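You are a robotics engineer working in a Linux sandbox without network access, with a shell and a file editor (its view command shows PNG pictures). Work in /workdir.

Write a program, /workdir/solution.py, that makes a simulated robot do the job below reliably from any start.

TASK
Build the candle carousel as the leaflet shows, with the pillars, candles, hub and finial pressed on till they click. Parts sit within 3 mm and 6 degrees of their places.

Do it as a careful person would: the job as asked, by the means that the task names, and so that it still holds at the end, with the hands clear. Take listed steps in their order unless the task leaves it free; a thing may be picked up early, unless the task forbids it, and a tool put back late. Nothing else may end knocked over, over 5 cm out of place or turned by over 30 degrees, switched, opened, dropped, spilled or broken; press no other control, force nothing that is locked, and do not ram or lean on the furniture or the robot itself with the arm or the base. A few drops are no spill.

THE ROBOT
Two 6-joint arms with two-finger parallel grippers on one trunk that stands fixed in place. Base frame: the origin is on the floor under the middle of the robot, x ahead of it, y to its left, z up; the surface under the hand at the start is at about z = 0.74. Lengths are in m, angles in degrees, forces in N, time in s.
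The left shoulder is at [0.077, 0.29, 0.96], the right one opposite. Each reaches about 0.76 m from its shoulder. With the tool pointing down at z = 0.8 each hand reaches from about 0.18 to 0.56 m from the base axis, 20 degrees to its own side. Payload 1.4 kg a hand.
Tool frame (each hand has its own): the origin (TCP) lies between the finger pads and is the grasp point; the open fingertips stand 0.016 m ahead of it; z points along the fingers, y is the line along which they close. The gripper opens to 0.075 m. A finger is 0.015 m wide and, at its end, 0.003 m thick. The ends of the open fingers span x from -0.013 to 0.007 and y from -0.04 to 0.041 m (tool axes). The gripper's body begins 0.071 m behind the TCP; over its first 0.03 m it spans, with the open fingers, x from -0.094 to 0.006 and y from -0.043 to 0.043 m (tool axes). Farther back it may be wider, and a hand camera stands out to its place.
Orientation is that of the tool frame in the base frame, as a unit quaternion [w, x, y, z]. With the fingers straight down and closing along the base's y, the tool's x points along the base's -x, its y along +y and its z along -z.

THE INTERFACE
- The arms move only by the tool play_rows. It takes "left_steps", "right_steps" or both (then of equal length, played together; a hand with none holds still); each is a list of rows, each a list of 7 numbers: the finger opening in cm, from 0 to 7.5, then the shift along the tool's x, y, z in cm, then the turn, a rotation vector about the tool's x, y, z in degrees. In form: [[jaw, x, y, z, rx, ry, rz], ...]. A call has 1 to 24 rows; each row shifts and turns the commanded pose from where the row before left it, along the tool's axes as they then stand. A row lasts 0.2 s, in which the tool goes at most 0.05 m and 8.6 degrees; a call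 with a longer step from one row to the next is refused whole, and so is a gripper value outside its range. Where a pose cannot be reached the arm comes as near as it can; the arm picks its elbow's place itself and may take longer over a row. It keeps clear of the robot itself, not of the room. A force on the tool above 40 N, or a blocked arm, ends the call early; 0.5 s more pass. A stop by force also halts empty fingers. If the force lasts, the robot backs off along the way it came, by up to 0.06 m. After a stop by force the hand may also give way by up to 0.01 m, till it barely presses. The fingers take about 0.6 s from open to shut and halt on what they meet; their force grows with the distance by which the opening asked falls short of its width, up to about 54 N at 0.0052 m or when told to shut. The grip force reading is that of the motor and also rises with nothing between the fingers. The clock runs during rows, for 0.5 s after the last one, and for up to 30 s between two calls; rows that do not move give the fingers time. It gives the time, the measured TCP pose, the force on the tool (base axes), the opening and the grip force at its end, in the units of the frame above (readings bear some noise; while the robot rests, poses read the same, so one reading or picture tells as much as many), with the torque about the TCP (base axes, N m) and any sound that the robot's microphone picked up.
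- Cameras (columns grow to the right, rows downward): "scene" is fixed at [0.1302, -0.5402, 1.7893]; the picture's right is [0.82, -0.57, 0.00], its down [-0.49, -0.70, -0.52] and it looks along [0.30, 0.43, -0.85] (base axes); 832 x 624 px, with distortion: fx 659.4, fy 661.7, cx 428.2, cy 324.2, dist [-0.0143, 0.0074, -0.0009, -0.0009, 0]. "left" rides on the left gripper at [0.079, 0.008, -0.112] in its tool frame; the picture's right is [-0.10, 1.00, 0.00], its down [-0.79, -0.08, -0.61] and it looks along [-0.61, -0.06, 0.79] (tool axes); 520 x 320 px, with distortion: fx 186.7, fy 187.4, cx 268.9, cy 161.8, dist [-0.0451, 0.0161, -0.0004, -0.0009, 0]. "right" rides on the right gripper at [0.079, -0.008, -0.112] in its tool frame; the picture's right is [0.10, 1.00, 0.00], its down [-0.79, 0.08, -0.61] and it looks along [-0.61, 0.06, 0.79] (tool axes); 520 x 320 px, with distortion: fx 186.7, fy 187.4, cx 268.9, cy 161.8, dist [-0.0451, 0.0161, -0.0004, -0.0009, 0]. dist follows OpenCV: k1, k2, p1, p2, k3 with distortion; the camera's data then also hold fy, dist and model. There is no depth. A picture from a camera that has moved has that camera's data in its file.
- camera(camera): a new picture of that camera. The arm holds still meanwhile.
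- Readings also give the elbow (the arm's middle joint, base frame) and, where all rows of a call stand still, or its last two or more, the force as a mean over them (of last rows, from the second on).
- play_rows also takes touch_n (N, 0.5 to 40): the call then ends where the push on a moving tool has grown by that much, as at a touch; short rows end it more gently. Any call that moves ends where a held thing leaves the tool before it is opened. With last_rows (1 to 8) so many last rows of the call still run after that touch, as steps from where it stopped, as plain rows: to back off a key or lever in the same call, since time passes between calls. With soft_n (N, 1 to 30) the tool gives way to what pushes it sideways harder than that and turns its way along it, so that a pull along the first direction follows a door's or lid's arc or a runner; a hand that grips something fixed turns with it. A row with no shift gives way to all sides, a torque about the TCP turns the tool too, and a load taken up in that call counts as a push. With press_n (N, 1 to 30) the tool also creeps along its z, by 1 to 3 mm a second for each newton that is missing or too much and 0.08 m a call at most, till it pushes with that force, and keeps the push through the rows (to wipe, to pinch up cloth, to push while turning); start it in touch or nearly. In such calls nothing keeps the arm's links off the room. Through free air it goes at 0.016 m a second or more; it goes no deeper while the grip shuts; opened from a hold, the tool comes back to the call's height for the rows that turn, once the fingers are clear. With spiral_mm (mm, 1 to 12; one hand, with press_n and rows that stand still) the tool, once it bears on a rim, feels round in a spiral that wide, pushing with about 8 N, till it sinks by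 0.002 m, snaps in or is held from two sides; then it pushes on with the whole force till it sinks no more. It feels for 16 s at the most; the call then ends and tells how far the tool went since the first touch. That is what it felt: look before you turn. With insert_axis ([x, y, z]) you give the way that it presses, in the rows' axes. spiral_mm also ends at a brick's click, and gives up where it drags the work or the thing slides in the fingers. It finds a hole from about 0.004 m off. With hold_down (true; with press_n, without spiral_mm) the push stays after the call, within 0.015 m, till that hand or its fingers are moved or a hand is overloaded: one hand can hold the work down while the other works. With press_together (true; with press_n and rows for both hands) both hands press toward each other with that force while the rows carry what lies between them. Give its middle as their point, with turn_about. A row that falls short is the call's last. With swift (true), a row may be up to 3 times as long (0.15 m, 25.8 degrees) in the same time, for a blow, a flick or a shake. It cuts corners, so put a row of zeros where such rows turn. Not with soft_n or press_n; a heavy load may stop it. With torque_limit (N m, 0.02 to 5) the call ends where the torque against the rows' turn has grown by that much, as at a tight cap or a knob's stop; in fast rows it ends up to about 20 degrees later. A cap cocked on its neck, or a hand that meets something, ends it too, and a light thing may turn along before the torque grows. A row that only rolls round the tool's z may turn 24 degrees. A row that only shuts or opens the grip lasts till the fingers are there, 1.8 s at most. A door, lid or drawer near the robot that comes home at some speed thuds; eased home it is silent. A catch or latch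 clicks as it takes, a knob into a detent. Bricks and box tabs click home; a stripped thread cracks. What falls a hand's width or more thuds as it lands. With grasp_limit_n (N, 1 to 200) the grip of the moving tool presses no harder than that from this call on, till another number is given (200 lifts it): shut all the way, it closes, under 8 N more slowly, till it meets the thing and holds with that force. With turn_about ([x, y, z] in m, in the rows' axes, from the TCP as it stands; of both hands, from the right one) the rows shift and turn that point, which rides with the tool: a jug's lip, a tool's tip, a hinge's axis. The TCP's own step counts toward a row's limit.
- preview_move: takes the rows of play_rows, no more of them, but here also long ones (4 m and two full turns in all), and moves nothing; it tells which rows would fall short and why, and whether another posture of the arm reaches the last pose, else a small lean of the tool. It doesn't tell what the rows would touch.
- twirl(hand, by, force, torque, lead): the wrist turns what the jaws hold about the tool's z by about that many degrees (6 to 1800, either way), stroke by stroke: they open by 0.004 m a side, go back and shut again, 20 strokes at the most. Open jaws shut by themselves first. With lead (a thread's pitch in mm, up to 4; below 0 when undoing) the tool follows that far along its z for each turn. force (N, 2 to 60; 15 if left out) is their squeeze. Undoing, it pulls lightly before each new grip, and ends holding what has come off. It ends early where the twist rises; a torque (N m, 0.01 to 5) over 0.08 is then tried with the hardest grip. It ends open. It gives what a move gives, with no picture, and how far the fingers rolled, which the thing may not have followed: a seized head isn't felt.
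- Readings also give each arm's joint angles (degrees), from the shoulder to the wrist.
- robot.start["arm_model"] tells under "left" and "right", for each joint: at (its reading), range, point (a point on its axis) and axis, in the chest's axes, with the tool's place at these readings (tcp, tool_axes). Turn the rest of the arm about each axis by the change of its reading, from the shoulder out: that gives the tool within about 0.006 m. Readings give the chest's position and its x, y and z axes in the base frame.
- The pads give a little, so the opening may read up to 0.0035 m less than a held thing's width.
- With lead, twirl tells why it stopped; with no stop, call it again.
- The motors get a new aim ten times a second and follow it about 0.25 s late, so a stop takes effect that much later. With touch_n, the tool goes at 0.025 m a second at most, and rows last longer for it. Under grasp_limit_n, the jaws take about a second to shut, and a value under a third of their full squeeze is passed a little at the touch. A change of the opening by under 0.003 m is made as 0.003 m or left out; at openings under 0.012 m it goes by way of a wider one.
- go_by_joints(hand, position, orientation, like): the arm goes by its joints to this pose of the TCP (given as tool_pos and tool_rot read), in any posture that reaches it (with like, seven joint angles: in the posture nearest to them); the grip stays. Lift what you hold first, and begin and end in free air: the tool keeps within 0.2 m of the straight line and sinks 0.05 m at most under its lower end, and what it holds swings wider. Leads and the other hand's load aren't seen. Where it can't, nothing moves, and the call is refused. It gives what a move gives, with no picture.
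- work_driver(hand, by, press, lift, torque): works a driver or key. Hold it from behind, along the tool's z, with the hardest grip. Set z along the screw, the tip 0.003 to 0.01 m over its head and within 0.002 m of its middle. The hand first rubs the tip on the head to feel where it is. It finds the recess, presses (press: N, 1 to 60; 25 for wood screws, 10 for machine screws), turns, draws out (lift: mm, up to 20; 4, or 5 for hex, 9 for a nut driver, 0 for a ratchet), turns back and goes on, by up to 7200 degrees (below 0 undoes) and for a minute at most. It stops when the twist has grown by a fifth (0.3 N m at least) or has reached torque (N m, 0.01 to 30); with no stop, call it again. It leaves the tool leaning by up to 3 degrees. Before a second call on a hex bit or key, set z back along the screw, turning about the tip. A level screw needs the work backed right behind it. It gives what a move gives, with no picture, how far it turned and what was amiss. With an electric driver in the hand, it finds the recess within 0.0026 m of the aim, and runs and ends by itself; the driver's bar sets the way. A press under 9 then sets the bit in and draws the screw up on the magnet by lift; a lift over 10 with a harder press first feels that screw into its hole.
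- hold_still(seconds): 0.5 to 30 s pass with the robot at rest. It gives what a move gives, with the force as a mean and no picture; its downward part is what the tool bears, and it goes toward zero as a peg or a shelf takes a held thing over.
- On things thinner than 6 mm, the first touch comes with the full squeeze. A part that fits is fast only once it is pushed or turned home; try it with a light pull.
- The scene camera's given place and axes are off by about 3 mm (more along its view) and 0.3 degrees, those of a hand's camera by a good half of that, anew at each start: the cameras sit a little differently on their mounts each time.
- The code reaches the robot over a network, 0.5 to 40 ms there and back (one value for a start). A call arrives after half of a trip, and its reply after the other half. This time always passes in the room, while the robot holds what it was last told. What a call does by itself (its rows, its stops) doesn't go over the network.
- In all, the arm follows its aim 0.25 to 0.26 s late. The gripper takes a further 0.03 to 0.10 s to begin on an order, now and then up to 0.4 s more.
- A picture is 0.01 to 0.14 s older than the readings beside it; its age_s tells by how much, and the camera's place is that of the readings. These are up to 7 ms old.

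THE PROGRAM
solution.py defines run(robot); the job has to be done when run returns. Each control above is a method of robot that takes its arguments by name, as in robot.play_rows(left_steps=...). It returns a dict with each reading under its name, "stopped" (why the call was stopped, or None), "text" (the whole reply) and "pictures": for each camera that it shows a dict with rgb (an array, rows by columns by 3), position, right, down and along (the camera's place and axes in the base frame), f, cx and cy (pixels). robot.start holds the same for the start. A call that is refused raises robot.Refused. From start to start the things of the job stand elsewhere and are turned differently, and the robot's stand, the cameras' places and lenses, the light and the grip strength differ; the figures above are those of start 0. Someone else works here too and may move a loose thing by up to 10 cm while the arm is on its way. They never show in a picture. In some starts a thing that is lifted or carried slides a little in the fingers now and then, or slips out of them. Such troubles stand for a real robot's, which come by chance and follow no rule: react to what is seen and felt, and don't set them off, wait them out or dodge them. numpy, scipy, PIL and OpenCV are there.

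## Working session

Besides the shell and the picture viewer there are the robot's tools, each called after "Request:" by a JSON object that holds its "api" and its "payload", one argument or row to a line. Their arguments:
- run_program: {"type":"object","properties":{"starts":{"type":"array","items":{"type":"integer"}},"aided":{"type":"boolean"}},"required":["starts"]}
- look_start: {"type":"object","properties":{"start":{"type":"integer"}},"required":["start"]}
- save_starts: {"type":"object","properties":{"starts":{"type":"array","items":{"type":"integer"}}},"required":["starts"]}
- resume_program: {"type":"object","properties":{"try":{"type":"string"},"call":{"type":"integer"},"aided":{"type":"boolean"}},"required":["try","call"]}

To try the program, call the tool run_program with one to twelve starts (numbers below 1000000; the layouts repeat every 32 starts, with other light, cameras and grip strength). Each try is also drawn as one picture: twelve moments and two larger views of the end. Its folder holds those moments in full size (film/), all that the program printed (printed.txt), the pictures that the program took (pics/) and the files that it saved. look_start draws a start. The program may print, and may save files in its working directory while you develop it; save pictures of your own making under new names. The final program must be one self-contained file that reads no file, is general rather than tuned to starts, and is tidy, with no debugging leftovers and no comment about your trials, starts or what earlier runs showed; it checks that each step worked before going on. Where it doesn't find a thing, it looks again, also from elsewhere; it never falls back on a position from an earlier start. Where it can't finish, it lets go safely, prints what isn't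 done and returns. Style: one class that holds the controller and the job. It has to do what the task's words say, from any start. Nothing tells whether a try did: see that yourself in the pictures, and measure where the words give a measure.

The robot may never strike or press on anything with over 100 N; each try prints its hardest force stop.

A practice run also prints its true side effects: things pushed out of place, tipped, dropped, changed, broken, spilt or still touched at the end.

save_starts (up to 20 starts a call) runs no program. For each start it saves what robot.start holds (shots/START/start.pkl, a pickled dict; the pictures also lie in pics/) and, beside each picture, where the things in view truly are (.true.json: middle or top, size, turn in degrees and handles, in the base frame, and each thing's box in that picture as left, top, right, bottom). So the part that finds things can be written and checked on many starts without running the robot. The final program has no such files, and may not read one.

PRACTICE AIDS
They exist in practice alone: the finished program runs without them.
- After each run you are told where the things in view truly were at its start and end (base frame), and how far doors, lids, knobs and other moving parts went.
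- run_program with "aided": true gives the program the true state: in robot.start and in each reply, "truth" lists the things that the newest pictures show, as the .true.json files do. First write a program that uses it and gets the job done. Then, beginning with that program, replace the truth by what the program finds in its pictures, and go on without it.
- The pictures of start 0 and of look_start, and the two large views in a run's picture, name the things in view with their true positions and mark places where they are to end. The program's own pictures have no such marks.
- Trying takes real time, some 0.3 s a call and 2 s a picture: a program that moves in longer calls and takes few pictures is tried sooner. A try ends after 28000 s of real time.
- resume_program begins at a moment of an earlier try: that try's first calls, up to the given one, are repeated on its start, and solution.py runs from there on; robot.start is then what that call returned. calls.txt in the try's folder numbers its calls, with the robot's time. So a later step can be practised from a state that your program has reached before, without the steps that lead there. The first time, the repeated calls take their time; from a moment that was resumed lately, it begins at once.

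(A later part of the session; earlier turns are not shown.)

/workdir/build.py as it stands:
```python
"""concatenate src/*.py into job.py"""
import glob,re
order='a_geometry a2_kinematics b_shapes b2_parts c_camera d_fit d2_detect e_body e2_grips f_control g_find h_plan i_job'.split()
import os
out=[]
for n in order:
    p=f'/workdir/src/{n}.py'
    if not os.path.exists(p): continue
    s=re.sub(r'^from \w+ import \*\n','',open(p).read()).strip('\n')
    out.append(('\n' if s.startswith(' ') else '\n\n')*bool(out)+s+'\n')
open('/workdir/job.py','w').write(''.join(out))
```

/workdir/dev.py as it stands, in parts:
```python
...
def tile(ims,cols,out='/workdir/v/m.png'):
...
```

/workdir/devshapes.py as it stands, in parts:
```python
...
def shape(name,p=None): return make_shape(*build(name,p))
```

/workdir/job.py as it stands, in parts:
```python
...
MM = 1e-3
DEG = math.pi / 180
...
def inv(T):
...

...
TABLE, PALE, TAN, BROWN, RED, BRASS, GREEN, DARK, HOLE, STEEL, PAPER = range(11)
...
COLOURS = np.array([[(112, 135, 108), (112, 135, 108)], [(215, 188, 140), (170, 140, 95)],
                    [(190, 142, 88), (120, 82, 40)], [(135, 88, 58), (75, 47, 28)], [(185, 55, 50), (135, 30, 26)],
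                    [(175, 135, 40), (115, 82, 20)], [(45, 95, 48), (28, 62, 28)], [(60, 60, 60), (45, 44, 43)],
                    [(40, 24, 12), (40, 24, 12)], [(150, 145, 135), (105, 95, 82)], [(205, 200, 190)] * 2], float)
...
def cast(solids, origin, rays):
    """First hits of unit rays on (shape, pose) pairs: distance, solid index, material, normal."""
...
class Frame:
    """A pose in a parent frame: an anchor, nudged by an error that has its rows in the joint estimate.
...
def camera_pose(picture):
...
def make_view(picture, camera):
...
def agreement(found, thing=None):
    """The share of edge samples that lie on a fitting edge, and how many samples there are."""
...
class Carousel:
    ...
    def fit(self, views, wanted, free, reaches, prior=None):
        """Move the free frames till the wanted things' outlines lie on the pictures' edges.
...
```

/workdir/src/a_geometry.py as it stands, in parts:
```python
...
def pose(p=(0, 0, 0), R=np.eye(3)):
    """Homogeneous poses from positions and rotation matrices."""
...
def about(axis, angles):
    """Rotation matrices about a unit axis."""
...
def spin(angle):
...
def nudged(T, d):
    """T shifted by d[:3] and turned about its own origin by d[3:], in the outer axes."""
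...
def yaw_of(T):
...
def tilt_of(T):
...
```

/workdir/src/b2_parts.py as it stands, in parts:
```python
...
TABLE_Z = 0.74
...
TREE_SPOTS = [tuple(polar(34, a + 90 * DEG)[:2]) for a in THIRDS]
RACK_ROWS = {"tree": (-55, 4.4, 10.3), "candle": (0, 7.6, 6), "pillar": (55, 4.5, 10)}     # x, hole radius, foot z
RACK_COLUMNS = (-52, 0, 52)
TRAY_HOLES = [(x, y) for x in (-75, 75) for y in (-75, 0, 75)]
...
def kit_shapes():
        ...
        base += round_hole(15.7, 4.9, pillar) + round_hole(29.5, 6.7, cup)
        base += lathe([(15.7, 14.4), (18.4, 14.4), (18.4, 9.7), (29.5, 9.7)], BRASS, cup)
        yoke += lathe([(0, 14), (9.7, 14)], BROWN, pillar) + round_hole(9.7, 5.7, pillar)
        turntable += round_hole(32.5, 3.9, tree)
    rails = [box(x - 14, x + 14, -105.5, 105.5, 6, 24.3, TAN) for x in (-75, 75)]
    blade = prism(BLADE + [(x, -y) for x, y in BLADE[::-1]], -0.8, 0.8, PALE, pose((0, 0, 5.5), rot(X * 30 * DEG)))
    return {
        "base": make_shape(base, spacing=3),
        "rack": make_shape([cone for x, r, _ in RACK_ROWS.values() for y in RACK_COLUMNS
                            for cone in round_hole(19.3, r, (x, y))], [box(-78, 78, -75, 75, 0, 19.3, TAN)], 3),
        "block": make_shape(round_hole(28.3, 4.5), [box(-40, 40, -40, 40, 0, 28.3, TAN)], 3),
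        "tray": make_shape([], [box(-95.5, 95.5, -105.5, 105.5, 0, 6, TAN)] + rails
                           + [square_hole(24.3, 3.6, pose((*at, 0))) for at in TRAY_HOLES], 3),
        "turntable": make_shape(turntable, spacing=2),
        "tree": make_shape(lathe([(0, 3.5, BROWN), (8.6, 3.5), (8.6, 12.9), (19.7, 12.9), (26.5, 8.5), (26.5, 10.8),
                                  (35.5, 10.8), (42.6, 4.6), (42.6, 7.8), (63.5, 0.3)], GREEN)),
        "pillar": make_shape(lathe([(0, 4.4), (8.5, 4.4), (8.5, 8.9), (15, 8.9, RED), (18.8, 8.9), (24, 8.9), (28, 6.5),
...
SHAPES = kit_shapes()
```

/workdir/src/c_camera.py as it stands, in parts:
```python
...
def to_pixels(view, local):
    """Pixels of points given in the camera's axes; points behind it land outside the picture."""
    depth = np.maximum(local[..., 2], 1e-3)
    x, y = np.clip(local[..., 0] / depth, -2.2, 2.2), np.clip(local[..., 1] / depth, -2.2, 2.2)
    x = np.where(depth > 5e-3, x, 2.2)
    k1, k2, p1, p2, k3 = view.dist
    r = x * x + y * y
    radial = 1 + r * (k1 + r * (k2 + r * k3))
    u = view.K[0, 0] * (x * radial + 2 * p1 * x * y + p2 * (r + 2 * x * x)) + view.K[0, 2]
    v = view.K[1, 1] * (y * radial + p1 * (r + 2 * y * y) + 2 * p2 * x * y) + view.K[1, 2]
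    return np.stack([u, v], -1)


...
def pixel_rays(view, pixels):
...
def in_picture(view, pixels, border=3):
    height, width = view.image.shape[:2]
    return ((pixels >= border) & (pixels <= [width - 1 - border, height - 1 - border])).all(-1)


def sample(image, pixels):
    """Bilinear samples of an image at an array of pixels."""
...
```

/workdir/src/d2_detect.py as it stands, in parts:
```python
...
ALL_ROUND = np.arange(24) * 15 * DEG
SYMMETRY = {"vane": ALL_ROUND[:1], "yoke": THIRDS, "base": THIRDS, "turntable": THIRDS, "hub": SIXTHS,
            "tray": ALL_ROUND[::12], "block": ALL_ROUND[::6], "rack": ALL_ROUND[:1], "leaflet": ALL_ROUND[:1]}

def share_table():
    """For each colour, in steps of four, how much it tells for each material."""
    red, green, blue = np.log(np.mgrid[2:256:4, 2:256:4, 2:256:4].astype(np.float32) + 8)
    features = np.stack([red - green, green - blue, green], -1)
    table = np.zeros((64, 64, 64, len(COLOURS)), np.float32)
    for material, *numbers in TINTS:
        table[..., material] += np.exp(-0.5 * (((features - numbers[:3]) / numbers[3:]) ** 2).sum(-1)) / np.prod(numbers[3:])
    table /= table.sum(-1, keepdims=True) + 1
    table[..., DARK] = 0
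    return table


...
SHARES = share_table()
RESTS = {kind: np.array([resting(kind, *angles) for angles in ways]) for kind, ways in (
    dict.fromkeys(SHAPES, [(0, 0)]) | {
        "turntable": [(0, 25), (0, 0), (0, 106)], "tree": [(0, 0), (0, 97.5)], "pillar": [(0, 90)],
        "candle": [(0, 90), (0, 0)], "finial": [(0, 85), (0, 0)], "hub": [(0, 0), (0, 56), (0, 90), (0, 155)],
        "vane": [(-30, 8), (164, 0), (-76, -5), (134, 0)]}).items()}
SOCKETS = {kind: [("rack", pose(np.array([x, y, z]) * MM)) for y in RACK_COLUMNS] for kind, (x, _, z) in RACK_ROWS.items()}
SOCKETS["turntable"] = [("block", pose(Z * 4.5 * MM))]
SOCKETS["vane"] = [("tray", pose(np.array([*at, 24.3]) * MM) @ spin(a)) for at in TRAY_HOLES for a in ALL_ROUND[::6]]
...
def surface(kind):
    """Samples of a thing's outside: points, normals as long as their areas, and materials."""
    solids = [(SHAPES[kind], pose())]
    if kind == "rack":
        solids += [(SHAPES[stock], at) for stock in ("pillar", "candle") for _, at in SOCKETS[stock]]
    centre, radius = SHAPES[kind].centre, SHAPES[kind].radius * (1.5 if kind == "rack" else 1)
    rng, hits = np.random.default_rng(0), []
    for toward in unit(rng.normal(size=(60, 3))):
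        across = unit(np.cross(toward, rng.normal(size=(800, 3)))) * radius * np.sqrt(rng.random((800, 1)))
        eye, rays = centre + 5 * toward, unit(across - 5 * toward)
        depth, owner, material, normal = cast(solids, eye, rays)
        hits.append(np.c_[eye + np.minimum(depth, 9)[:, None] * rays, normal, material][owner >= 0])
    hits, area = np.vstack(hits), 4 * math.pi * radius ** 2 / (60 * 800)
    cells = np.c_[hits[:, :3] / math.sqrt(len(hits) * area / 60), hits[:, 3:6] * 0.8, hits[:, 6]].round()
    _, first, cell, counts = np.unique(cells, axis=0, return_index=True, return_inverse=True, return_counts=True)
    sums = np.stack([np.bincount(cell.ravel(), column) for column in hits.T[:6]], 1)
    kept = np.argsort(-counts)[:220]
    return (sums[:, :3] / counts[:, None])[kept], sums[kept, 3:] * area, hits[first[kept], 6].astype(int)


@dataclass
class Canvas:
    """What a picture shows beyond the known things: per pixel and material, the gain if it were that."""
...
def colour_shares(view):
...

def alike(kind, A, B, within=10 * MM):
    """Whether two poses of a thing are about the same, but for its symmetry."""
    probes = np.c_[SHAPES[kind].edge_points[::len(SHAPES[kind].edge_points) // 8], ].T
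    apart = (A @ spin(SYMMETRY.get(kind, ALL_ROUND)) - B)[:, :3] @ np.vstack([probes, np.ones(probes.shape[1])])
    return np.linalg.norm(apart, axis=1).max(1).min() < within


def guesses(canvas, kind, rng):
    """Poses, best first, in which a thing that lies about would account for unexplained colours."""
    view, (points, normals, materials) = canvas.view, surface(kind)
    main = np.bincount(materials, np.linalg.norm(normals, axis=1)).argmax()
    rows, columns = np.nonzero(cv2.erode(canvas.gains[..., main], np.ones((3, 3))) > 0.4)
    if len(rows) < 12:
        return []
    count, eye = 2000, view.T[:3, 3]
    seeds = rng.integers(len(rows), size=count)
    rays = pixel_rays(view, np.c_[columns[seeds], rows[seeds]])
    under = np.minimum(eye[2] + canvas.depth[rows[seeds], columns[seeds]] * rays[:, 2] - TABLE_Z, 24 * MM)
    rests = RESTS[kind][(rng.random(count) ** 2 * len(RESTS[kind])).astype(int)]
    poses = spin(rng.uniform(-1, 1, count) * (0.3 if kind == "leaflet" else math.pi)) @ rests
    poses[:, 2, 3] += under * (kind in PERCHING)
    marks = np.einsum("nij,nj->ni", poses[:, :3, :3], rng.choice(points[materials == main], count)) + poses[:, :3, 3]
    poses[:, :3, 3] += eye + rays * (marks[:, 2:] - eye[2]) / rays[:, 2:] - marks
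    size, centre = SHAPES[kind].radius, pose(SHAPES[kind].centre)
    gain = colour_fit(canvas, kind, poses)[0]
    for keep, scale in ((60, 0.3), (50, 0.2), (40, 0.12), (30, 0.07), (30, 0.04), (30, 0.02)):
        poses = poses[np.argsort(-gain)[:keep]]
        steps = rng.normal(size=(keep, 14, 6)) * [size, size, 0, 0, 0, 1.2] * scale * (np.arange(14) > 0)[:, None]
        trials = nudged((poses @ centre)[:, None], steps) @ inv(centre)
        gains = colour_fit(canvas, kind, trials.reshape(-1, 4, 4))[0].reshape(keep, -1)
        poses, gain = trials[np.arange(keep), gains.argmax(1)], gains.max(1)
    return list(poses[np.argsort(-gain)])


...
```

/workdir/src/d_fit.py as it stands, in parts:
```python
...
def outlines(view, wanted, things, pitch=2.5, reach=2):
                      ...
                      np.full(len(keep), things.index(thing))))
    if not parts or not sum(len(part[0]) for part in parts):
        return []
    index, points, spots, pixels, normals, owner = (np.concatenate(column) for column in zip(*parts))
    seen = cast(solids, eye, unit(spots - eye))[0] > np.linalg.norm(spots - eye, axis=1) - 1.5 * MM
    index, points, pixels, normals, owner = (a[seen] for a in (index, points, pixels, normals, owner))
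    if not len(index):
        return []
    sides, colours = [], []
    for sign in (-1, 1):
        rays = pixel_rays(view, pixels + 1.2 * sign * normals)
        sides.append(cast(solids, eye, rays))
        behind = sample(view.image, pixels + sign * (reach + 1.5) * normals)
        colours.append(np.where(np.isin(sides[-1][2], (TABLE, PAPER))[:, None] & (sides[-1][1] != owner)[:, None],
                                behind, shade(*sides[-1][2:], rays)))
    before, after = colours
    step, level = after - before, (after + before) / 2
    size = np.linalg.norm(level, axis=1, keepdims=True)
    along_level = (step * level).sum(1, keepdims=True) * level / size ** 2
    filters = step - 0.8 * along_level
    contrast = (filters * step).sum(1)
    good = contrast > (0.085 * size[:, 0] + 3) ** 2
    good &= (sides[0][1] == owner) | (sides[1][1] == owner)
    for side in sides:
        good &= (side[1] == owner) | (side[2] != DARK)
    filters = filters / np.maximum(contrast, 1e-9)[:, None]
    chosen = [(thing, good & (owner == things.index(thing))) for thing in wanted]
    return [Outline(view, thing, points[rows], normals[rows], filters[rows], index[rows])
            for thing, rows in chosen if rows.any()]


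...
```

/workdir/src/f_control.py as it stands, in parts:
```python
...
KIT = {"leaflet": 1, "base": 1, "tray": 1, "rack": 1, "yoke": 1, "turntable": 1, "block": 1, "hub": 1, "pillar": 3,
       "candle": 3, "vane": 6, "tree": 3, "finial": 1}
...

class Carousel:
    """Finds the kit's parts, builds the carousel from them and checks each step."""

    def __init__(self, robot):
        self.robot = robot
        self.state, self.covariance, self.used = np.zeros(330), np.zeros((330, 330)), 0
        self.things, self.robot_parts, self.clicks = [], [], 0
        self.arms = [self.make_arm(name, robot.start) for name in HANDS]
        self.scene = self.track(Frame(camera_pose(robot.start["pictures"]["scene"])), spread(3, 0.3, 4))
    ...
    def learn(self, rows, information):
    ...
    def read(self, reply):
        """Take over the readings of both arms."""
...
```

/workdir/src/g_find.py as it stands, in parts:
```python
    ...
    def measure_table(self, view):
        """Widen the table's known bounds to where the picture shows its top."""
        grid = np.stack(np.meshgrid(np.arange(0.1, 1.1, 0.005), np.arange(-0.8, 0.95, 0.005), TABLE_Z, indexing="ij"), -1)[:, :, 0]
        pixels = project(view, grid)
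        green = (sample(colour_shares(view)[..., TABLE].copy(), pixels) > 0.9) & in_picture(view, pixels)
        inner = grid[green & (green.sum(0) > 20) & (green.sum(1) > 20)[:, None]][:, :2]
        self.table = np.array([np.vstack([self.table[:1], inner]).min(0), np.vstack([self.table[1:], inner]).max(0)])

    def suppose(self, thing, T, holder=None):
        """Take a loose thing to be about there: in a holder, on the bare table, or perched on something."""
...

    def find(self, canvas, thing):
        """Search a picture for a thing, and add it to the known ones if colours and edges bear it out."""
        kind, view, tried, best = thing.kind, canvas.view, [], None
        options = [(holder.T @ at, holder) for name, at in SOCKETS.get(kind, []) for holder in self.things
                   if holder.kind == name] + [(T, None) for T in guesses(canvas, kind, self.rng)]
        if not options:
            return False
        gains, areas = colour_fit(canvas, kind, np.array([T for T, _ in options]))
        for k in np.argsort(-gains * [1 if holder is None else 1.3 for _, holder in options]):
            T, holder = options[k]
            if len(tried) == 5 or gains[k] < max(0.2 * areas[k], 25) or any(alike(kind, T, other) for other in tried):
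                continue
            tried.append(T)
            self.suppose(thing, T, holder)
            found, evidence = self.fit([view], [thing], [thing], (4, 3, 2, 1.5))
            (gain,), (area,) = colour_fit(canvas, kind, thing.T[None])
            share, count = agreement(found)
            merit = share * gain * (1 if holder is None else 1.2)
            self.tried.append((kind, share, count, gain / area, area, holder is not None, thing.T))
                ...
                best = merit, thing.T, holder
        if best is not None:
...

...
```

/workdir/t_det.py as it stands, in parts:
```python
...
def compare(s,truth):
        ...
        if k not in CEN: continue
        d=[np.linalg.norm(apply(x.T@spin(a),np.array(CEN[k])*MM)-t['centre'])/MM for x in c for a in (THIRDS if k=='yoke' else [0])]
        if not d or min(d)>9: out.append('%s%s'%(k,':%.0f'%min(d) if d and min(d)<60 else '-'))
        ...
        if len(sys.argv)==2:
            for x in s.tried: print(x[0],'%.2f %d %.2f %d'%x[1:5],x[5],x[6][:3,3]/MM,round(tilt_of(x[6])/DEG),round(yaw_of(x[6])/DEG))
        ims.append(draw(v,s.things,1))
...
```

View /workdir/v/m.png

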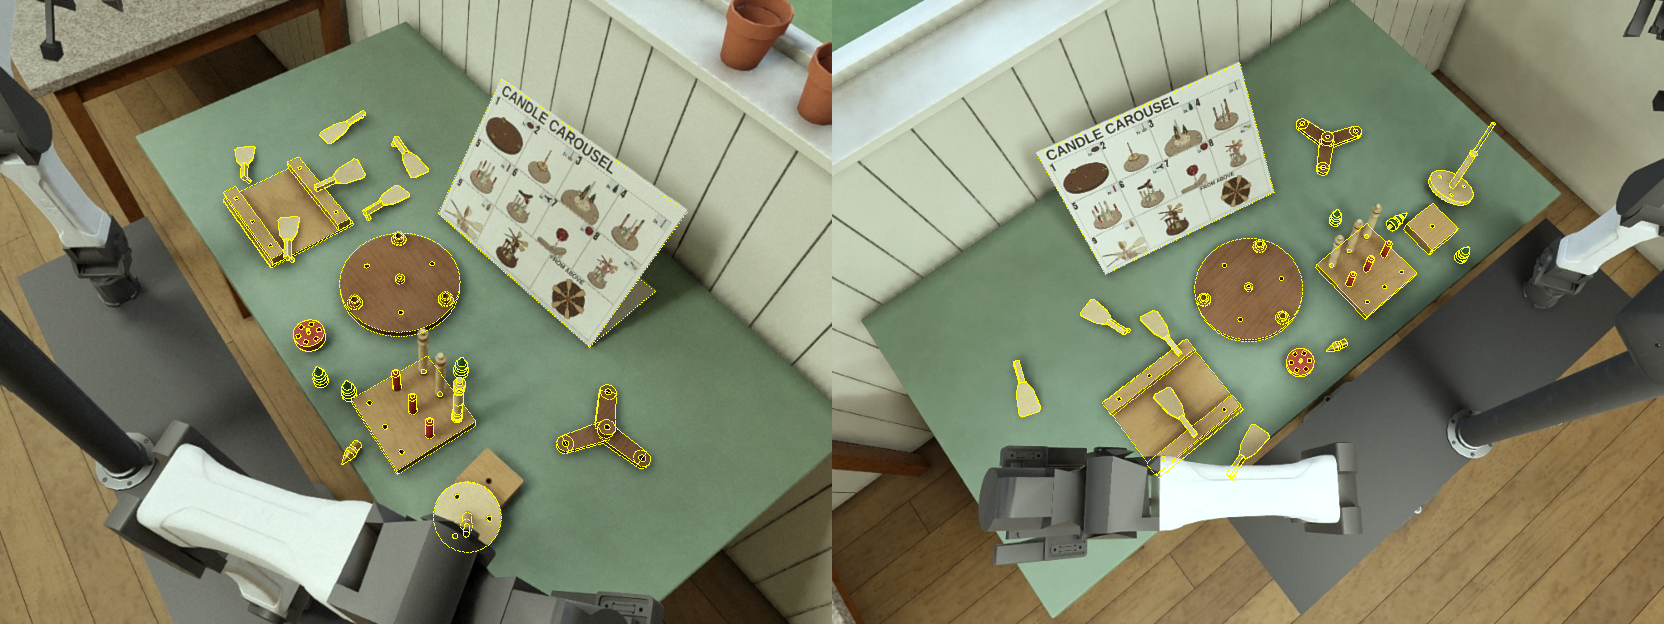

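```bash
cd /workdir; python3 - <<'E'
p='/workdir/src/d2_detect.py'; s=open(p).read()
a=s.index('@dataclass\nclass Canvas'); b=s.index('def alike')
s=s[:a]+'''def colour_codes(view):
    """Each pixel's row in SHARES."""
    if "codes" not in view.cache:
        view.cache["codes"] = (np.clip(view.image, 0, 255).astype(np.int32) >> 2) @ [4096, 64, 1]
    return view.cache["codes"]


@dataclass
class Canvas:
    """What the known things should look like in a picture, at half its resolution; DARK where it cannot be told."""
    view: View
    rays: np.ndarray
    depth: np.ndarray
    material: np.ndarray


def make_canvas(view, things, table):
    pixels = np.mgrid[0.5:view.image.shape[1]:2, 0.5:view.image.shape[0]:2].T
    eye, rays = view.T[:3, 3], pixel_rays(view, pixels).reshape(*pixels.shape[:2], 3)
    depth = (TABLE_Z - eye[2]) / np.minimum(rays[..., 2], -1e-3)
    spots = eye[:2] + depth[..., None] * rays[..., :2]
    canvas = Canvas(view, rays, depth, np.where(((spots > table[0]) & (spots < table[1])).all(-1), TABLE, DARK))
    paint(canvas, things)
    return canvas


def paint(canvas, things):
    depth, _, material, _ = cast([(thing.shape, thing.T) for thing in things], canvas.view.T[:3, 3],
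                                 canvas.rays.reshape(-1, 3))
    nearer = depth < canvas.depth.ravel()
    canvas.depth.ravel()[nearer] = depth[nearer]
    canvas.material.ravel()[nearer] = np.where(material == PAPER, DARK, material)[nearer]


def gains_at(canvas, u, v, material):
    """How much better these pixels fit a material than they fit what is known, and which of them can tell."""
    codes, known = colour_codes(canvas.view)[v, u], canvas.material[v >> 1, u >> 1]
    telling = known != DARK
    return (SHARES[codes, material] - SHARES[codes, known]) * telling, telling


def colour_fit(canvas, kind, poses):
    """For each pose of a thing, in pixels: what it would gain, its area in sight, and its whole area."""
    points, normals, materials = surface(kind)
    view, local = canvas.view, (inv(canvas.view.T) @ poses).astype(np.float32)
    x, y, z = spots = np.moveaxis(local[:, :3, :3] @ points.T + local[:, :3, 3:], 1, 0)
    eyes = -(local[:, None, :3, 3] @ local[:, :3, :3])[:, 0]
    area = np.maximum(eyes @ normals.T - (points * normals).sum(1), 0) * view.K[0, 0] ** 2 / np.maximum(z, 0.03) ** 3
    pixels = to_pixels(view, np.moveaxis(spots, 0, -1))
    inside = in_picture(view, pixels, 0)
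    u, v = ((pixels[..., k] * inside + 0.5).astype(int) for k in (0, 1))
    gains, telling = gains_at(canvas, u, v, materials)
    seen = area * (inside & telling & (np.sqrt(x * x + y * y + z * z) < canvas.depth[v >> 1, u >> 1] + 25 * MM))
    return (seen * gains).sum(1), seen.sum(1), area.sum(1)


'''+s[b:]
s=s.replace('''    table /= table.sum(-1, keepdims=True) + 1
    table[..., DARK] = 0
    return table
''','''    return ((table / (table.sum(-1, keepdims=True) + 1)) ** 0.5).reshape(-1, len(COLOURS))
''')
s=s.replace('''    kept = np.argsort(-counts)[:220]
    return (sums[:, :3] / counts[:, None])[kept], sums[kept, 3:] * area, hits[first[kept], 6].astype(int)
''','''    kept = np.argsort(-counts)[:200]
    return (np.float32(sums[:, :3] / counts[:, None])[kept], np.float32(sums[kept, 3:] * area),
            hits[first[kept], 6].astype(int))
''')
s=s.replace('''    rows, columns = np.nonzero(cv2.erode(canvas.gains[..., main], np.ones((3, 3))) > 0.4)
''','''    rows, columns = np.ogrid[:view.image.shape[0], :view.image.shape[1]]
    rows, columns = np.nonzero(cv2.erode(gains_at(canvas, columns, rows, main)[0], np.ones((3, 3))) > 0.4)
''')
s=s.replace('canvas.depth[rows[seeds], columns[seeds]]','canvas.depth[rows[seeds] >> 1, columns[seeds] >> 1]')
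s=s.replace('((60, 0.3), (50, 0.2), (40, 0.12), (30, 0.07), (30, 0.04), (30, 0.02))','((50, 0.3), (40, 0.2), (30, 0.12), (25, 0.07), (20, 0.04), (20, 0.02))')
s=s.replace('''def alike(kind, A, B, within=10 * MM):''','''def alike(kind, A, B):''').replace('.min() < within','.min() < 6 * MM + 0.1 * SHAPES[kind].radius')
s=s.replace("probes = np.c_[SHAPES[kind].edge_points[::len(SHAPES[kind].edge_points) // 8], ].T","probes = SHAPES[kind].edge_points[::len(SHAPES[kind].edge_points) // 8].T")
open(p,'w').write(s)
p='/workdir/src/c_camera.py'; s=open(p).read()
s=s.replace('''    return ((pixels >= border) & (pixels <= [width - 1 - border, height - 1 - border])).all(-1)''','''    u, v = pixels[..., 0], pixels[..., 1]
    return (u >= border) & (v >= border) & (u <= width - 1 - border) & (v <= height - 1 - border)''')
s=s.replace('''    k1, k2, p1, p2, k3 = view.dist
''','''    (k1, k2, p1, p2, k3), ((fx, _, cx), (_, fy, cy), _) = view.dist.tolist(), view.K.tolist()
''').replace("view.K[0, 0] * (x","fx * (x").replace("+ view.K[0, 2]","+ cx").replace("view.K[1, 1] * (y","fy * (y").replace("+ view.K[1, 2]","+ cy")
open(p,'w').write(s)
p='/workdir/src/g_find.py'; s=open(p).read()
s=s.replace('sample(colour_shares(view)[..., TABLE].copy(), pixels) > 0.9','sample(SHARES[colour_codes(view), TABLE], pixels) > 0.95')
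a=s.index('    def find(')
s=s[:a]+'''    def options(self, canvas, kind):
        """Batches of poses to try for a thing, each with its holder."""
        yield [(holder.T @ at, holder) for name, at in SOCKETS.get(kind, []) for holder in self.things if holder.kind == name]
        yield [(T, None) for T in guesses(canvas, kind, self.rng)]

    def find(self, canvas, thing):
        """Search a picture for a thing, and add it to the known ones if colours and edges bear it out."""
        kind, view, best = thing.kind, canvas.view, (0, 0)
        for options in filter(None, self.options(canvas, kind)):
            (gains, _, areas), tried = colour_fit(canvas, kind, np.array([T for T, _ in options])), []
            for k in np.argsort(-gains):
                T, holder = options[k]
                if best[1] > 0.78 or len(tried) >= 10 or gains[k] < max(0.15 * areas[k], 25, 0.5 * best[0]):
                    break
                if any(alike(kind, T, other) for other in tried):
                    continue
                self.suppose(thing, T, holder)
                share, count = agreement(self.fit([view], [thing], [thing], (4, 3, 2, 1.5))[0])
                (gain,), (seen,), (area,) = colour_fit(canvas, kind, thing.T[None])
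                merit, tried = share * gain * (1 if holder is None else 1.5), tried + [T, thing.T]
                self.tried.append((kind, share, count, gain / area, gain/max(seen,1), area, holder is not None, thing.T))
                if share > 0.5 and gain > max(0.3 * seen, 0.2 * area) and merit > best[0]:
                    best = merit, share, thing.T, holder
            if best[1] > 0.7:
                break
        if best[0]:
            self.suppose(thing, *best[2:])
            self.learn(*self.fit([view], [thing], [thing], (2, 1.5))[1])
            self.things.append(thing)
            paint(canvas, [thing])
        return best[0] > 0

    def search(self, view):
        """Look in a picture for all that is missing, large things first."""
        self.measure_table(view)
        canvas, absent = make_canvas(view, self.things + self.robot_parts, self.table), set()
        for thing in self.kit:
            if thing not in self.things and thing.kind not in absent and not self.find(canvas, thing):
                absent.add(thing.kind)
'''
open(p,'w').write(s)
p='t_det.py'; s=open(p).read()
s=s.replace("'%.2f %d %.2f %d'%x[1:5],x[5],x[6][:3,3]/MM,round(tilt_of(x[6])/DEG),round(yaw_of(x[6])/DEG)","'%.2f %d %.2f %.2f %d'%x[1:6],x[6],x[7][:3,3]/MM,round(tilt_of(x[7])/DEG),round(yaw_of(x[7])/DEG)")
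s=s.replace("    out=[]\n","    out=[]; b=[t for t in truth if t['name']=='carousel base']; B=[x for x in s.things if x.kind=='base']; off=np.r_[(b[0]['centre']-B[0].T[:3,3])[:2],0] if b and B else 0\n").replace("-t['centre'])/MM","+off-t['centre'])/MM")
open(p,'w').write(s)
E
python3 build.py; python3 t_det.py 0 1 2 3 6 10 13 14 21 22
```

```text
0 5.3s missing ['turntable', 'pillar', 'vane', 'vane', 'vane', 'vane'] | off turntable- vane- vane- vane- vane- vane- pillar:52 [ 24.  -60.5  98.5  77.5]
1 4.0s missing ['pillar', 'vane'] | off vane- pillar:50 [ 19.  -58.5  93.   79.5]
2 4.0s missing ['pillar'] | off pillar:51 [ 24.  -59.5  98.5  79.5]
3 3.6s missing ['rack', 'turntable', 'block', 'pillar', 'pillar', 'pillar', 'candle', 'candle', 'candle', 'vane', 'tree', 'tree', 'finial'] | off turntable- tree- tree- vane- pillar- candle- pillar- candle- [ 28.5 -70.  103.5  71. ]
6 4.0s missing ['turntable', 'hub', 'pillar'] | off turntable- vane- pillar:52 [ 19.  -60.   93.5  79. ]
10 3.1s missing ['base', 'yoke', 'pillar', 'pillar', 'pillar', 'candle', 'tree', 'tree', 'tree'] | off base- turntable:28 tree- tree- tree- yoke- pillar- candle:49 pillar- [ 19.  -55.   93.5  85. ]
13 3.5s missing ['base', 'tray', 'yoke', 'turntable', 'pillar', 'pillar', 'pillar', 'candle', 'vane', 'vane', 'vane', 'vane', 'vane', 'vane', 'tree', 'tree', 'tree'] | off base- turntable- tree- tree- tree- yoke- vane- vane- vane- vane- vane- vane- pillar- candle:45 pillar- [ 18.5 -64.   93.5  76.5]
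14 3.3s missing ['tray', 'hub', 'pillar', 'pillar', 'vane', 'vane', 'vane', 'vane', 'vane', 'vane', 'finial'] | off vane- vane- vane- vane- vane- vane- pillar:49 [ 23.5 -59.   98.   69.5]
21 3.0s missing ['tray', 'rack', 'block', 'pillar', 'pillar', 'pillar', 'candle', 'candle', 'candle', 'vane', 'vane', 'vane', 'vane', 'tree', 'tree'] | off tree- tree- tree:12 vane- vane:24 vane:23 vane- vane- vane- pillar- candle- pillar- candle- [ 13.5 -70.5  88.   68. ]
22 4.4s missing ['base', 'tray', 'yoke', 'turntable', 'hub', 'vane', 'vane', 'tree', 'tree'] | off base- turntable- tree- tree- yoke- vane- vane:46 vane- vane- vane- vane- candle:25 [ 18.  -70.5  92.   68.5]
```

```bash
cd /workdir; python3 t_det.py 13 | head -40; python3 - <<'E'
from dev import *
d=pickle.load(open('data/13.pkl','rb')); p=d['shots'][0][2]; v=make_view(p,Frame(camera_pose(p)))
sh=SHARES[colour_codes(v)]; pal=np.array([(0,120,0),(255,255,150),(255,150,0),(120,60,20),(255,0,0),(255,0,255),(0,255,255),(60,60,60),(0,0,0),(0,0,255),(255,255,255)])
tile([np.clip(v.image,0,255).astype(np.uint8)[...,::-1],np.clip(sh**2@pal,0,255).astype(np.uint8)[...,::-1]],2)
E
```

```text
13 4.9s missing ['base', 'tray', 'yoke', 'turntable', 'pillar', 'pillar', 'pillar', 'candle', 'vane', 'vane', 'vane', 'vane', 'vane', 'vane', 'tree', 'tree', 'tree'] | off base- turntable- tree- tree- tree- yoke- vane- vane- vane- vane- vane- vane- pillar- candle:45 pillar- [ 18.5 -64.   93.5  76.5]
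leaflet 0.63 445 0.64 0.84 45429 False [680.4 110.  741. ] 0 -1
base 0.28 416 0.64 0.64 11521 False [425.8  53.9 740. ] 0 -131
base 0.48 418 0.64 0.64 11604 False [425.7  53.9 740. ] 0 150
base 0.30 419 0.64 0.64 11608 False [425.8  53.9 740. ] 0 139
base 0.28 424 0.66 0.66 11711 False [425.7  53.9 740. ] 0 47
base 0.30 418 0.57 0.57 11496 False [425.7  54.  740. ] 0 -114
tray 0.12 531 0.43 0.43 13700 False [ 304.3 -134.5  740. ] 0 15
tray 0.15 516 0.43 0.43 13614 False [ 285.  -139.6  740. ] 0 -173
tray 0.21 435 0.64 0.64 9085 False [356.  342.3 740. ] 0 90
tray 0.08 498 0.41 0.41 13175 False [ 302.  -132.6  740. ] 0 -70
tray 0.18 520 0.44 0.44 13566 False [ 325.3 -146.   740. ] 0 96
rack 0.66 324 0.66 0.66 8743 False [ 300.2 -173.9  740. ] 0 6
rack 0.68 325 0.65 0.65 8492 False [ 300.2 -173.9  740. ] 0 -174
rack 0.48 325 0.71 0.71 8201 False [ 296.9 -171.5  740. ] 0 -84
rack 0.47 323 0.63 0.63 8839 False [ 296.8 -171.5  740. ] 0 96
rack 0.67 324 0.66 0.66 8743 False [ 300.2 -174.   740. ] 0 6
yoke 0.11 137 0.87 0.87 2147 False [439.7  70.9 740. ] 0 71
yoke 0.11 143 0.88 0.88 2152 False [466.9  53.8 740. ] 0 96
yoke 0.11 164 0.89 0.89 2124 False [440.5  86.5 740. ] 0 108
yoke 0.08 139 0.90 0.90 2115 False [446.5  85.5 740. ] 0 74
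yoke 0.10 155 0.91 0.91 2125 False [451.6  75.3 740. ] 0 61
turntable 0.31 189 0.78 0.78 4455 False [ 332.8 -424.7  741.9] 26 180
turntable 0.46 175 0.79 0.79 4357 False [ 329.5 -415.1  741.8] 25 -136
turntable 0.34 167 0.80 0.80 4372 False [ 320.1 -416.9  741.1] 25 -154
turntable 0.34 182 0.69 0.69 4437 False [ 331.2 -431.4  741.4] 25 151
turntable 0.43 189 0.73 0.73 4386 False [ 324.1 -412.3  740.1] 23 -113
block 0.64 140 0.75 0.75 3501 False [ 279.9 -359.6  740. ] 0 20
block 0.64 140 0.75 0.75 3501 False [ 279.9 -359.6  740. ] 0 20
block 0.64 140 0.75 0.75 3502 False [ 279.9 -359.6  740. ] 0 20
block 0.64 139 0.74 0.74 3439 False [ 279.8 -359.6  740. ] 0 110
hub 0.86 108 0.75 0.75 934 False [224.6 157.8 740.5] 0 63
pillar 0.19 73 0.25 0.25 589 True [ 360.2 -220.1  750. ] 0 6
pillar 0.28 83 0.63 0.66 947 False [ 275.8 -399.   755.5] 95 154
pillar 0.32 73 0.63 0.64 978 False [ 416.9 -439.4  742.4] 85 175
pillar 0.29 84 0.61 0.61 975 False [ 253.1 -407.4  750.1] 90 73
pillar 0.13 41 0.40 0.42 997 False [ 308.5 -319.5  742.2] 85 -74
pillar 0.30 71 0.66 0.75 1003 False [ 423.4 -444.7  755.1] 96 -23
candle 0.88 25 0.62 0.62 240 True [ 305.4 -225.7  746. ] 1 6
candle 0.92 26 0.56 0.56 235 True [ 300.2 -174.   746. ] 0 6
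```

View /workdir/v/m.png

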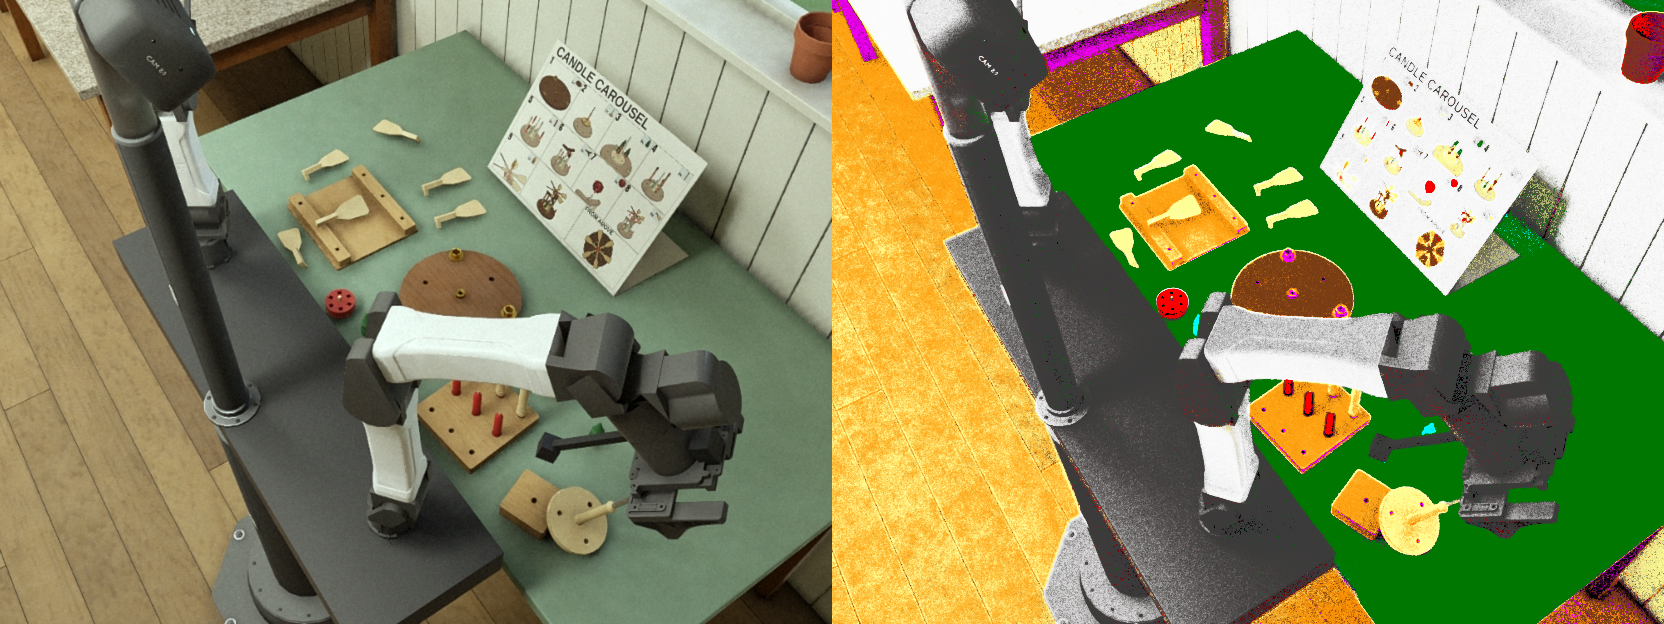

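```bash
cd /workdir; python3 - <<'E'
p='/workdir/src/d2_detect.py'; s=open(p).read()
a=s.index('def guesses')
s=s[:a]+'''def main_material(kind):
    _, normals, materials = surface(kind)
    return np.bincount(materials, np.linalg.norm(normals, axis=1)).argmax()


def blobs(canvas, kind):
    """Patches of pixels, largest first, that have a thing's colour and are not accounted for."""
    rows, columns = np.ogrid[:canvas.view.image.shape[0], :canvas.view.image.shape[1]]
    gains = cv2.blur(gains_at(canvas, columns, rows, main_material(kind))[0], (3, 3))
    core = cv2.erode(gains, np.ones((2, 2))) > 0.5
    labels = cv2.connectedComponents(cv2.dilate(np.uint8(core), np.ones((3, 3))))[1] * core
    sizes = np.bincount(labels.ravel())[1:]
    for label in np.argsort(-sizes)[:10]:
        v, u = np.nonzero(labels == label + 1)
        area = sizes[label] * (np.median(canvas.depth[v >> 1, u >> 1]) / canvas.view.K[0, 0]) ** 2
        if area > 0.03 * np.linalg.norm(surface(kind)[1], axis=1).sum():
            yield np.c_[u, v]


def guesses(canvas, kind, blob, rng):
    """Poses in which a thing that lies about would account for a patch of pixels."""
    (points, _, materials), eye, count = surface(kind), canvas.view.T[:3, 3], 700
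    seeds, points = rng.choice(blob, count), points[materials == main_material(kind)]
    rays = pixel_rays(canvas.view, seeds)
    under = np.minimum(eye[2] + canvas.depth[seeds[:, 1] >> 1, seeds[:, 0] >> 1] * rays[:, 2] - TABLE_Z, 24 * MM)
    rests = (rng.random(count) ** 1.5 * len(RESTS[kind])).astype(int)
    yaws = rng.uniform(-1, 1, count) * (0.3 if kind == "leaflet" else math.pi)
    poses = spin(yaws) @ RESTS[kind][rests]
    poses[:, 2, 3] += under * (kind in PERCHING)
    marks = np.einsum("nij,nj->ni", poses[:, :3, :3], rng.choice(points, count)) + poses[:, :3, 3]
    poses[:, :3, 3] += eye + rays * (marks[:, 2:] - eye[2]) / rays[:, 2:] - marks
    order = np.argsort(-colour_fit(canvas, kind, poses)[0])
    niches = np.unique((10 * rests + yaws // (math.pi / 4))[order], return_index=True)[1]
    poses = poses[order[np.union1d(np.sort(niches)[:20], range(6))]]
    size, centre = points.std(0).max() * 2, pose(points.mean(0))
    for scale in (0.3, 0.2, 0.14, 0.09, 0.06, 0.04, 0.025):
        steps = rng.normal(size=(len(poses), 12, 6)) * [size, size, 0, 0, 0, 1.5] * scale * (np.arange(12) > 0)[:, None]
        trials = nudged((poses @ centre)[:, None], steps) @ inv(centre)
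        gains = colour_fit(canvas, kind, trials.reshape(-1, 4, 4))[0].reshape(len(poses), -1)
        poses = trials[np.arange(len(poses)), gains.argmax(1)][np.argsort(-gains.max(1))[:max(10, len(poses) - 3)]]
    return list(poses)


PERCHING = ("vane", "tree", "pillar", "candle", "finial", "hub")
TURNS = {"base": np.arange(8, 120, 8), "tray": [90], "rack": [90], "turntable": np.arange(15, 120, 15), "hub": [20, 40]}
'''
s=s.replace('''SOCKETS = {kind: [("rack", pose(np.array([x, y, z]) * MM)) for y in RACK_COLUMNS] for kind, (x, _, z) in RACK_ROWS.items()}
''','''SOCKETS = {kind: [("rack", pose(np.array([x, y, z]) * MM)) for x in rows for y in RACK_COLUMNS]
           for kind, rows, z in (("pillar", (-55, 55), 10), ("tree", (-55, 55), 10.7), ("candle", (0,), 6))}
''')
s=s.replace('''[(SHAPES[stock], at) for stock in ("pillar", "candle") for _, at in SOCKETS[stock]]''','''[(SHAPES["candle"], at) for _, at in SOCKETS["candle"]]''')
s=s.replace('''SHAPES[kind].radius * (1.5 if kind == "rack" else 1)''','SHAPES[kind].radius').replace('"rack": ALL_ROUND[:1]','"rack": ALL_ROUND[::12]')
open(p,'w').write(s)
p='/workdir/src/b2_parts.py'; s=open(p).read()
s=s.replace('''RACK_ROWS = {"tree": (-55, 4.4, 10.3), "candle": (0, 7.6, 6), "pillar": (55, 4.5, 10)}     # x, hole radius, foot z
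''','')
s=s.replace('for x, r, _ in RACK_ROWS.values() for y','for x, r in ((-55, 4.5), (0, 7.6), (55, 4.5)) for y')
open(p,'w').write(s)
p='/workdir/src/d_fit.py'; s=open(p).read()
s=s.replace('''    sides, colours = [], []
''','''    sides, colours, covered = [], [], True
''').replace('''        colours.append(np.where(''','''        covered &= (np.abs(behind - behind[:, 1:2] * (1, 1, 0.9)).max(1) < 0.07 * behind[:, 1] + 3) & (
            (sides[-1][1] != owner) | (sides[-1][2] < DARK))
        colours.append(np.where(''').replace('''    good &= (sides[0][1] == owner) | (sides[1][1] == owner)
''','''    good &= ((sides[0][1] == owner) | (sides[1][1] == owner)) & ~covered
''')
open(p,'w').write(s)
p='/workdir/src/g_find.py'; s=open(p).read()
a=s.index('    def options(')
s=s[:a]+'''    def sight(self, canvas, thing, T, holder):
        """Fit a thing to the picture from this pose on, and tell how well it is borne out."""
        self.suppose(thing, T, holder)
        share, count = agreement(self.fit([canvas.view], [thing], [thing], (4, 3, 2, 1.5))[0])
        (gain,), (seen,), (area,) = colour_fit(canvas, thing.kind, thing.T[None])
        self.tried.append((thing.kind, share, count, gain / area, gain/max(seen,1), area, holder is not None, thing.T))
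        enough = gain > (0.1 * seen if holder else max(0.4 * seen, 0.3 * area)) and count >= 12
        return Sighting(share * enough * max(gain, 0), share * enough, thing.T, holder)

    def best_sighting(self, canvas, thing, options):
        """The best that can be made of some (pose, holder) pairs."""
        best, tried = Sighting(), []
        gains, _, areas = colour_fit(canvas, thing.kind, np.array([T for T, _ in options]))
        for k in np.argsort(-gains):
            T, holder = options[k]
            if best.share > 0.8 or len(tried) >= 10 or gains[k] < max((0.1 if holder else 0.25) * areas[k], 0.75 * gains.max()):
                break
            if not any(alike(thing.kind, T, other) for other in tried):
                best = max(best, self.sight(canvas, thing, T, holder))
                tried += [T, thing.T]
        if 0.2 < best.share < 0.9:
            best = max([best] + [self.sight(canvas, thing, best.T @ spin(turn * DEG), best.holder)
                                 for turn in TURNS.get(thing.kind, ())])
        return best

    def find(self, canvas, missing):
        """Search a picture for things of one kind, in holders and lying about. Returns whether one was found."""
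        kind, before = missing[0].kind, len(self.things)
        sockets = [[(holder.T @ at, holder)] for name, at in SOCKETS.get(kind, []) for holder in self.things
                   if holder.kind == name]
        patches = ([(T, None) for T in guesses(canvas, kind, blob, self.rng)] for blob in blobs(canvas, kind))
        for batches, least in ((sockets, 0.62), (patches, 0.55)):
            sightings = [self.best_sighting(canvas, missing[0], options) for options in batches] if missing else []
            for sighting in sorted(sightings, key=lambda sighting: -sighting.share):
                if missing and sighting.share > least and self.sight(canvas, missing[0], sighting.T, sighting.holder).share > least:
                    self.learn(*self.fit([canvas.view], missing[:1], missing[:1], (1.5,))[1])
                    paint(canvas, missing[:1])
                    self.things.append(missing.pop(0))
        return len(self.things) > before

    def search(self, view):
        """Look in a picture for all that is missing, large things first."""
        self.measure_table(view)
        canvas = make_canvas(view, self.things + self.robot_parts, self.table)
        for kind in KIT:
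            missing = [thing for thing in self.kit if thing.kind == kind and thing not in self.things]
            while missing and self.find(canvas, missing):
                pass
'''
open(p,'w').write(s)
p='/workdir/src/f_control.py'; s=open(p).read()
s=s.replace('''class Carousel:''','''@dataclass(order=True)
class Sighting:
    """A pose that a picture suggests for a thing, with the share of its edges that are seen there."""
    merit: float = 0
    share: float = 0
    T: np.ndarray = field(default=None, compare=False)
    holder: Frame = field(default=None, compare=False)


class Carousel:''')
open(p,'w').write(s)
E
python3 build.py; python3 t_det.py 0 1 2 3 6 10 13 14 21 22
```

```text
0 8.7s missing ['block', 'pillar'] | off turntable:12 pillar:52 [ 24.  -60.5  98.5  77.5]
1 4.0s missing ['vane'] | off vane- [ 19.  -58.5  93.   79.5]
2 3.8s missing [] | off  [ 24.  -59.5  98.5  79.5]
3 4.9s missing ['rack', 'block', 'pillar', 'pillar', 'candle', 'candle', 'candle', 'tree', 'tree', 'finial'] | off tree- tree- vane- pillar- candle- pillar- candle- [ 28.5 -70.  103.5  71. ]
6 4.5s missing ['turntable'] | off turntable- [ 19.  -60.   93.5  79. ]
10 4.7s missing ['yoke', 'pillar', 'pillar', 'candle', 'tree', 'tree', 'tree', 'finial'] | off tree- tree- tree- yoke- pillar- candle:54 pillar:54 [ 19.  -55.   93.5  85. ]
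13 5.3s missing ['yoke', 'pillar', 'pillar', 'pillar', 'tree', 'tree', 'tree', 'finial'] | off tree- tree- tree- yoke- pillar- pillar- [ 18.5 -64.   93.5  76.5]
14 6.6s missing ['hub', 'pillar', 'vane', 'vane', 'finial'] | off vane- vane- pillar:49 [ 23.5 -59.   98.   69.5]
21 7.4s missing ['tray', 'vane', 'vane', 'tree', 'tree', 'tree'] | off tree- tree- tree- vane- vane:24 vane:23 vane- [ 13.5 -70.5  88.   68. ]
22 6.9s missing ['base', 'hub', 'pillar', 'candle', 'tree', 'tree'] | off base- tree- tree- vane:46 vane:9 candle:49 [ 18.  -70.5  92.   68.5]
```

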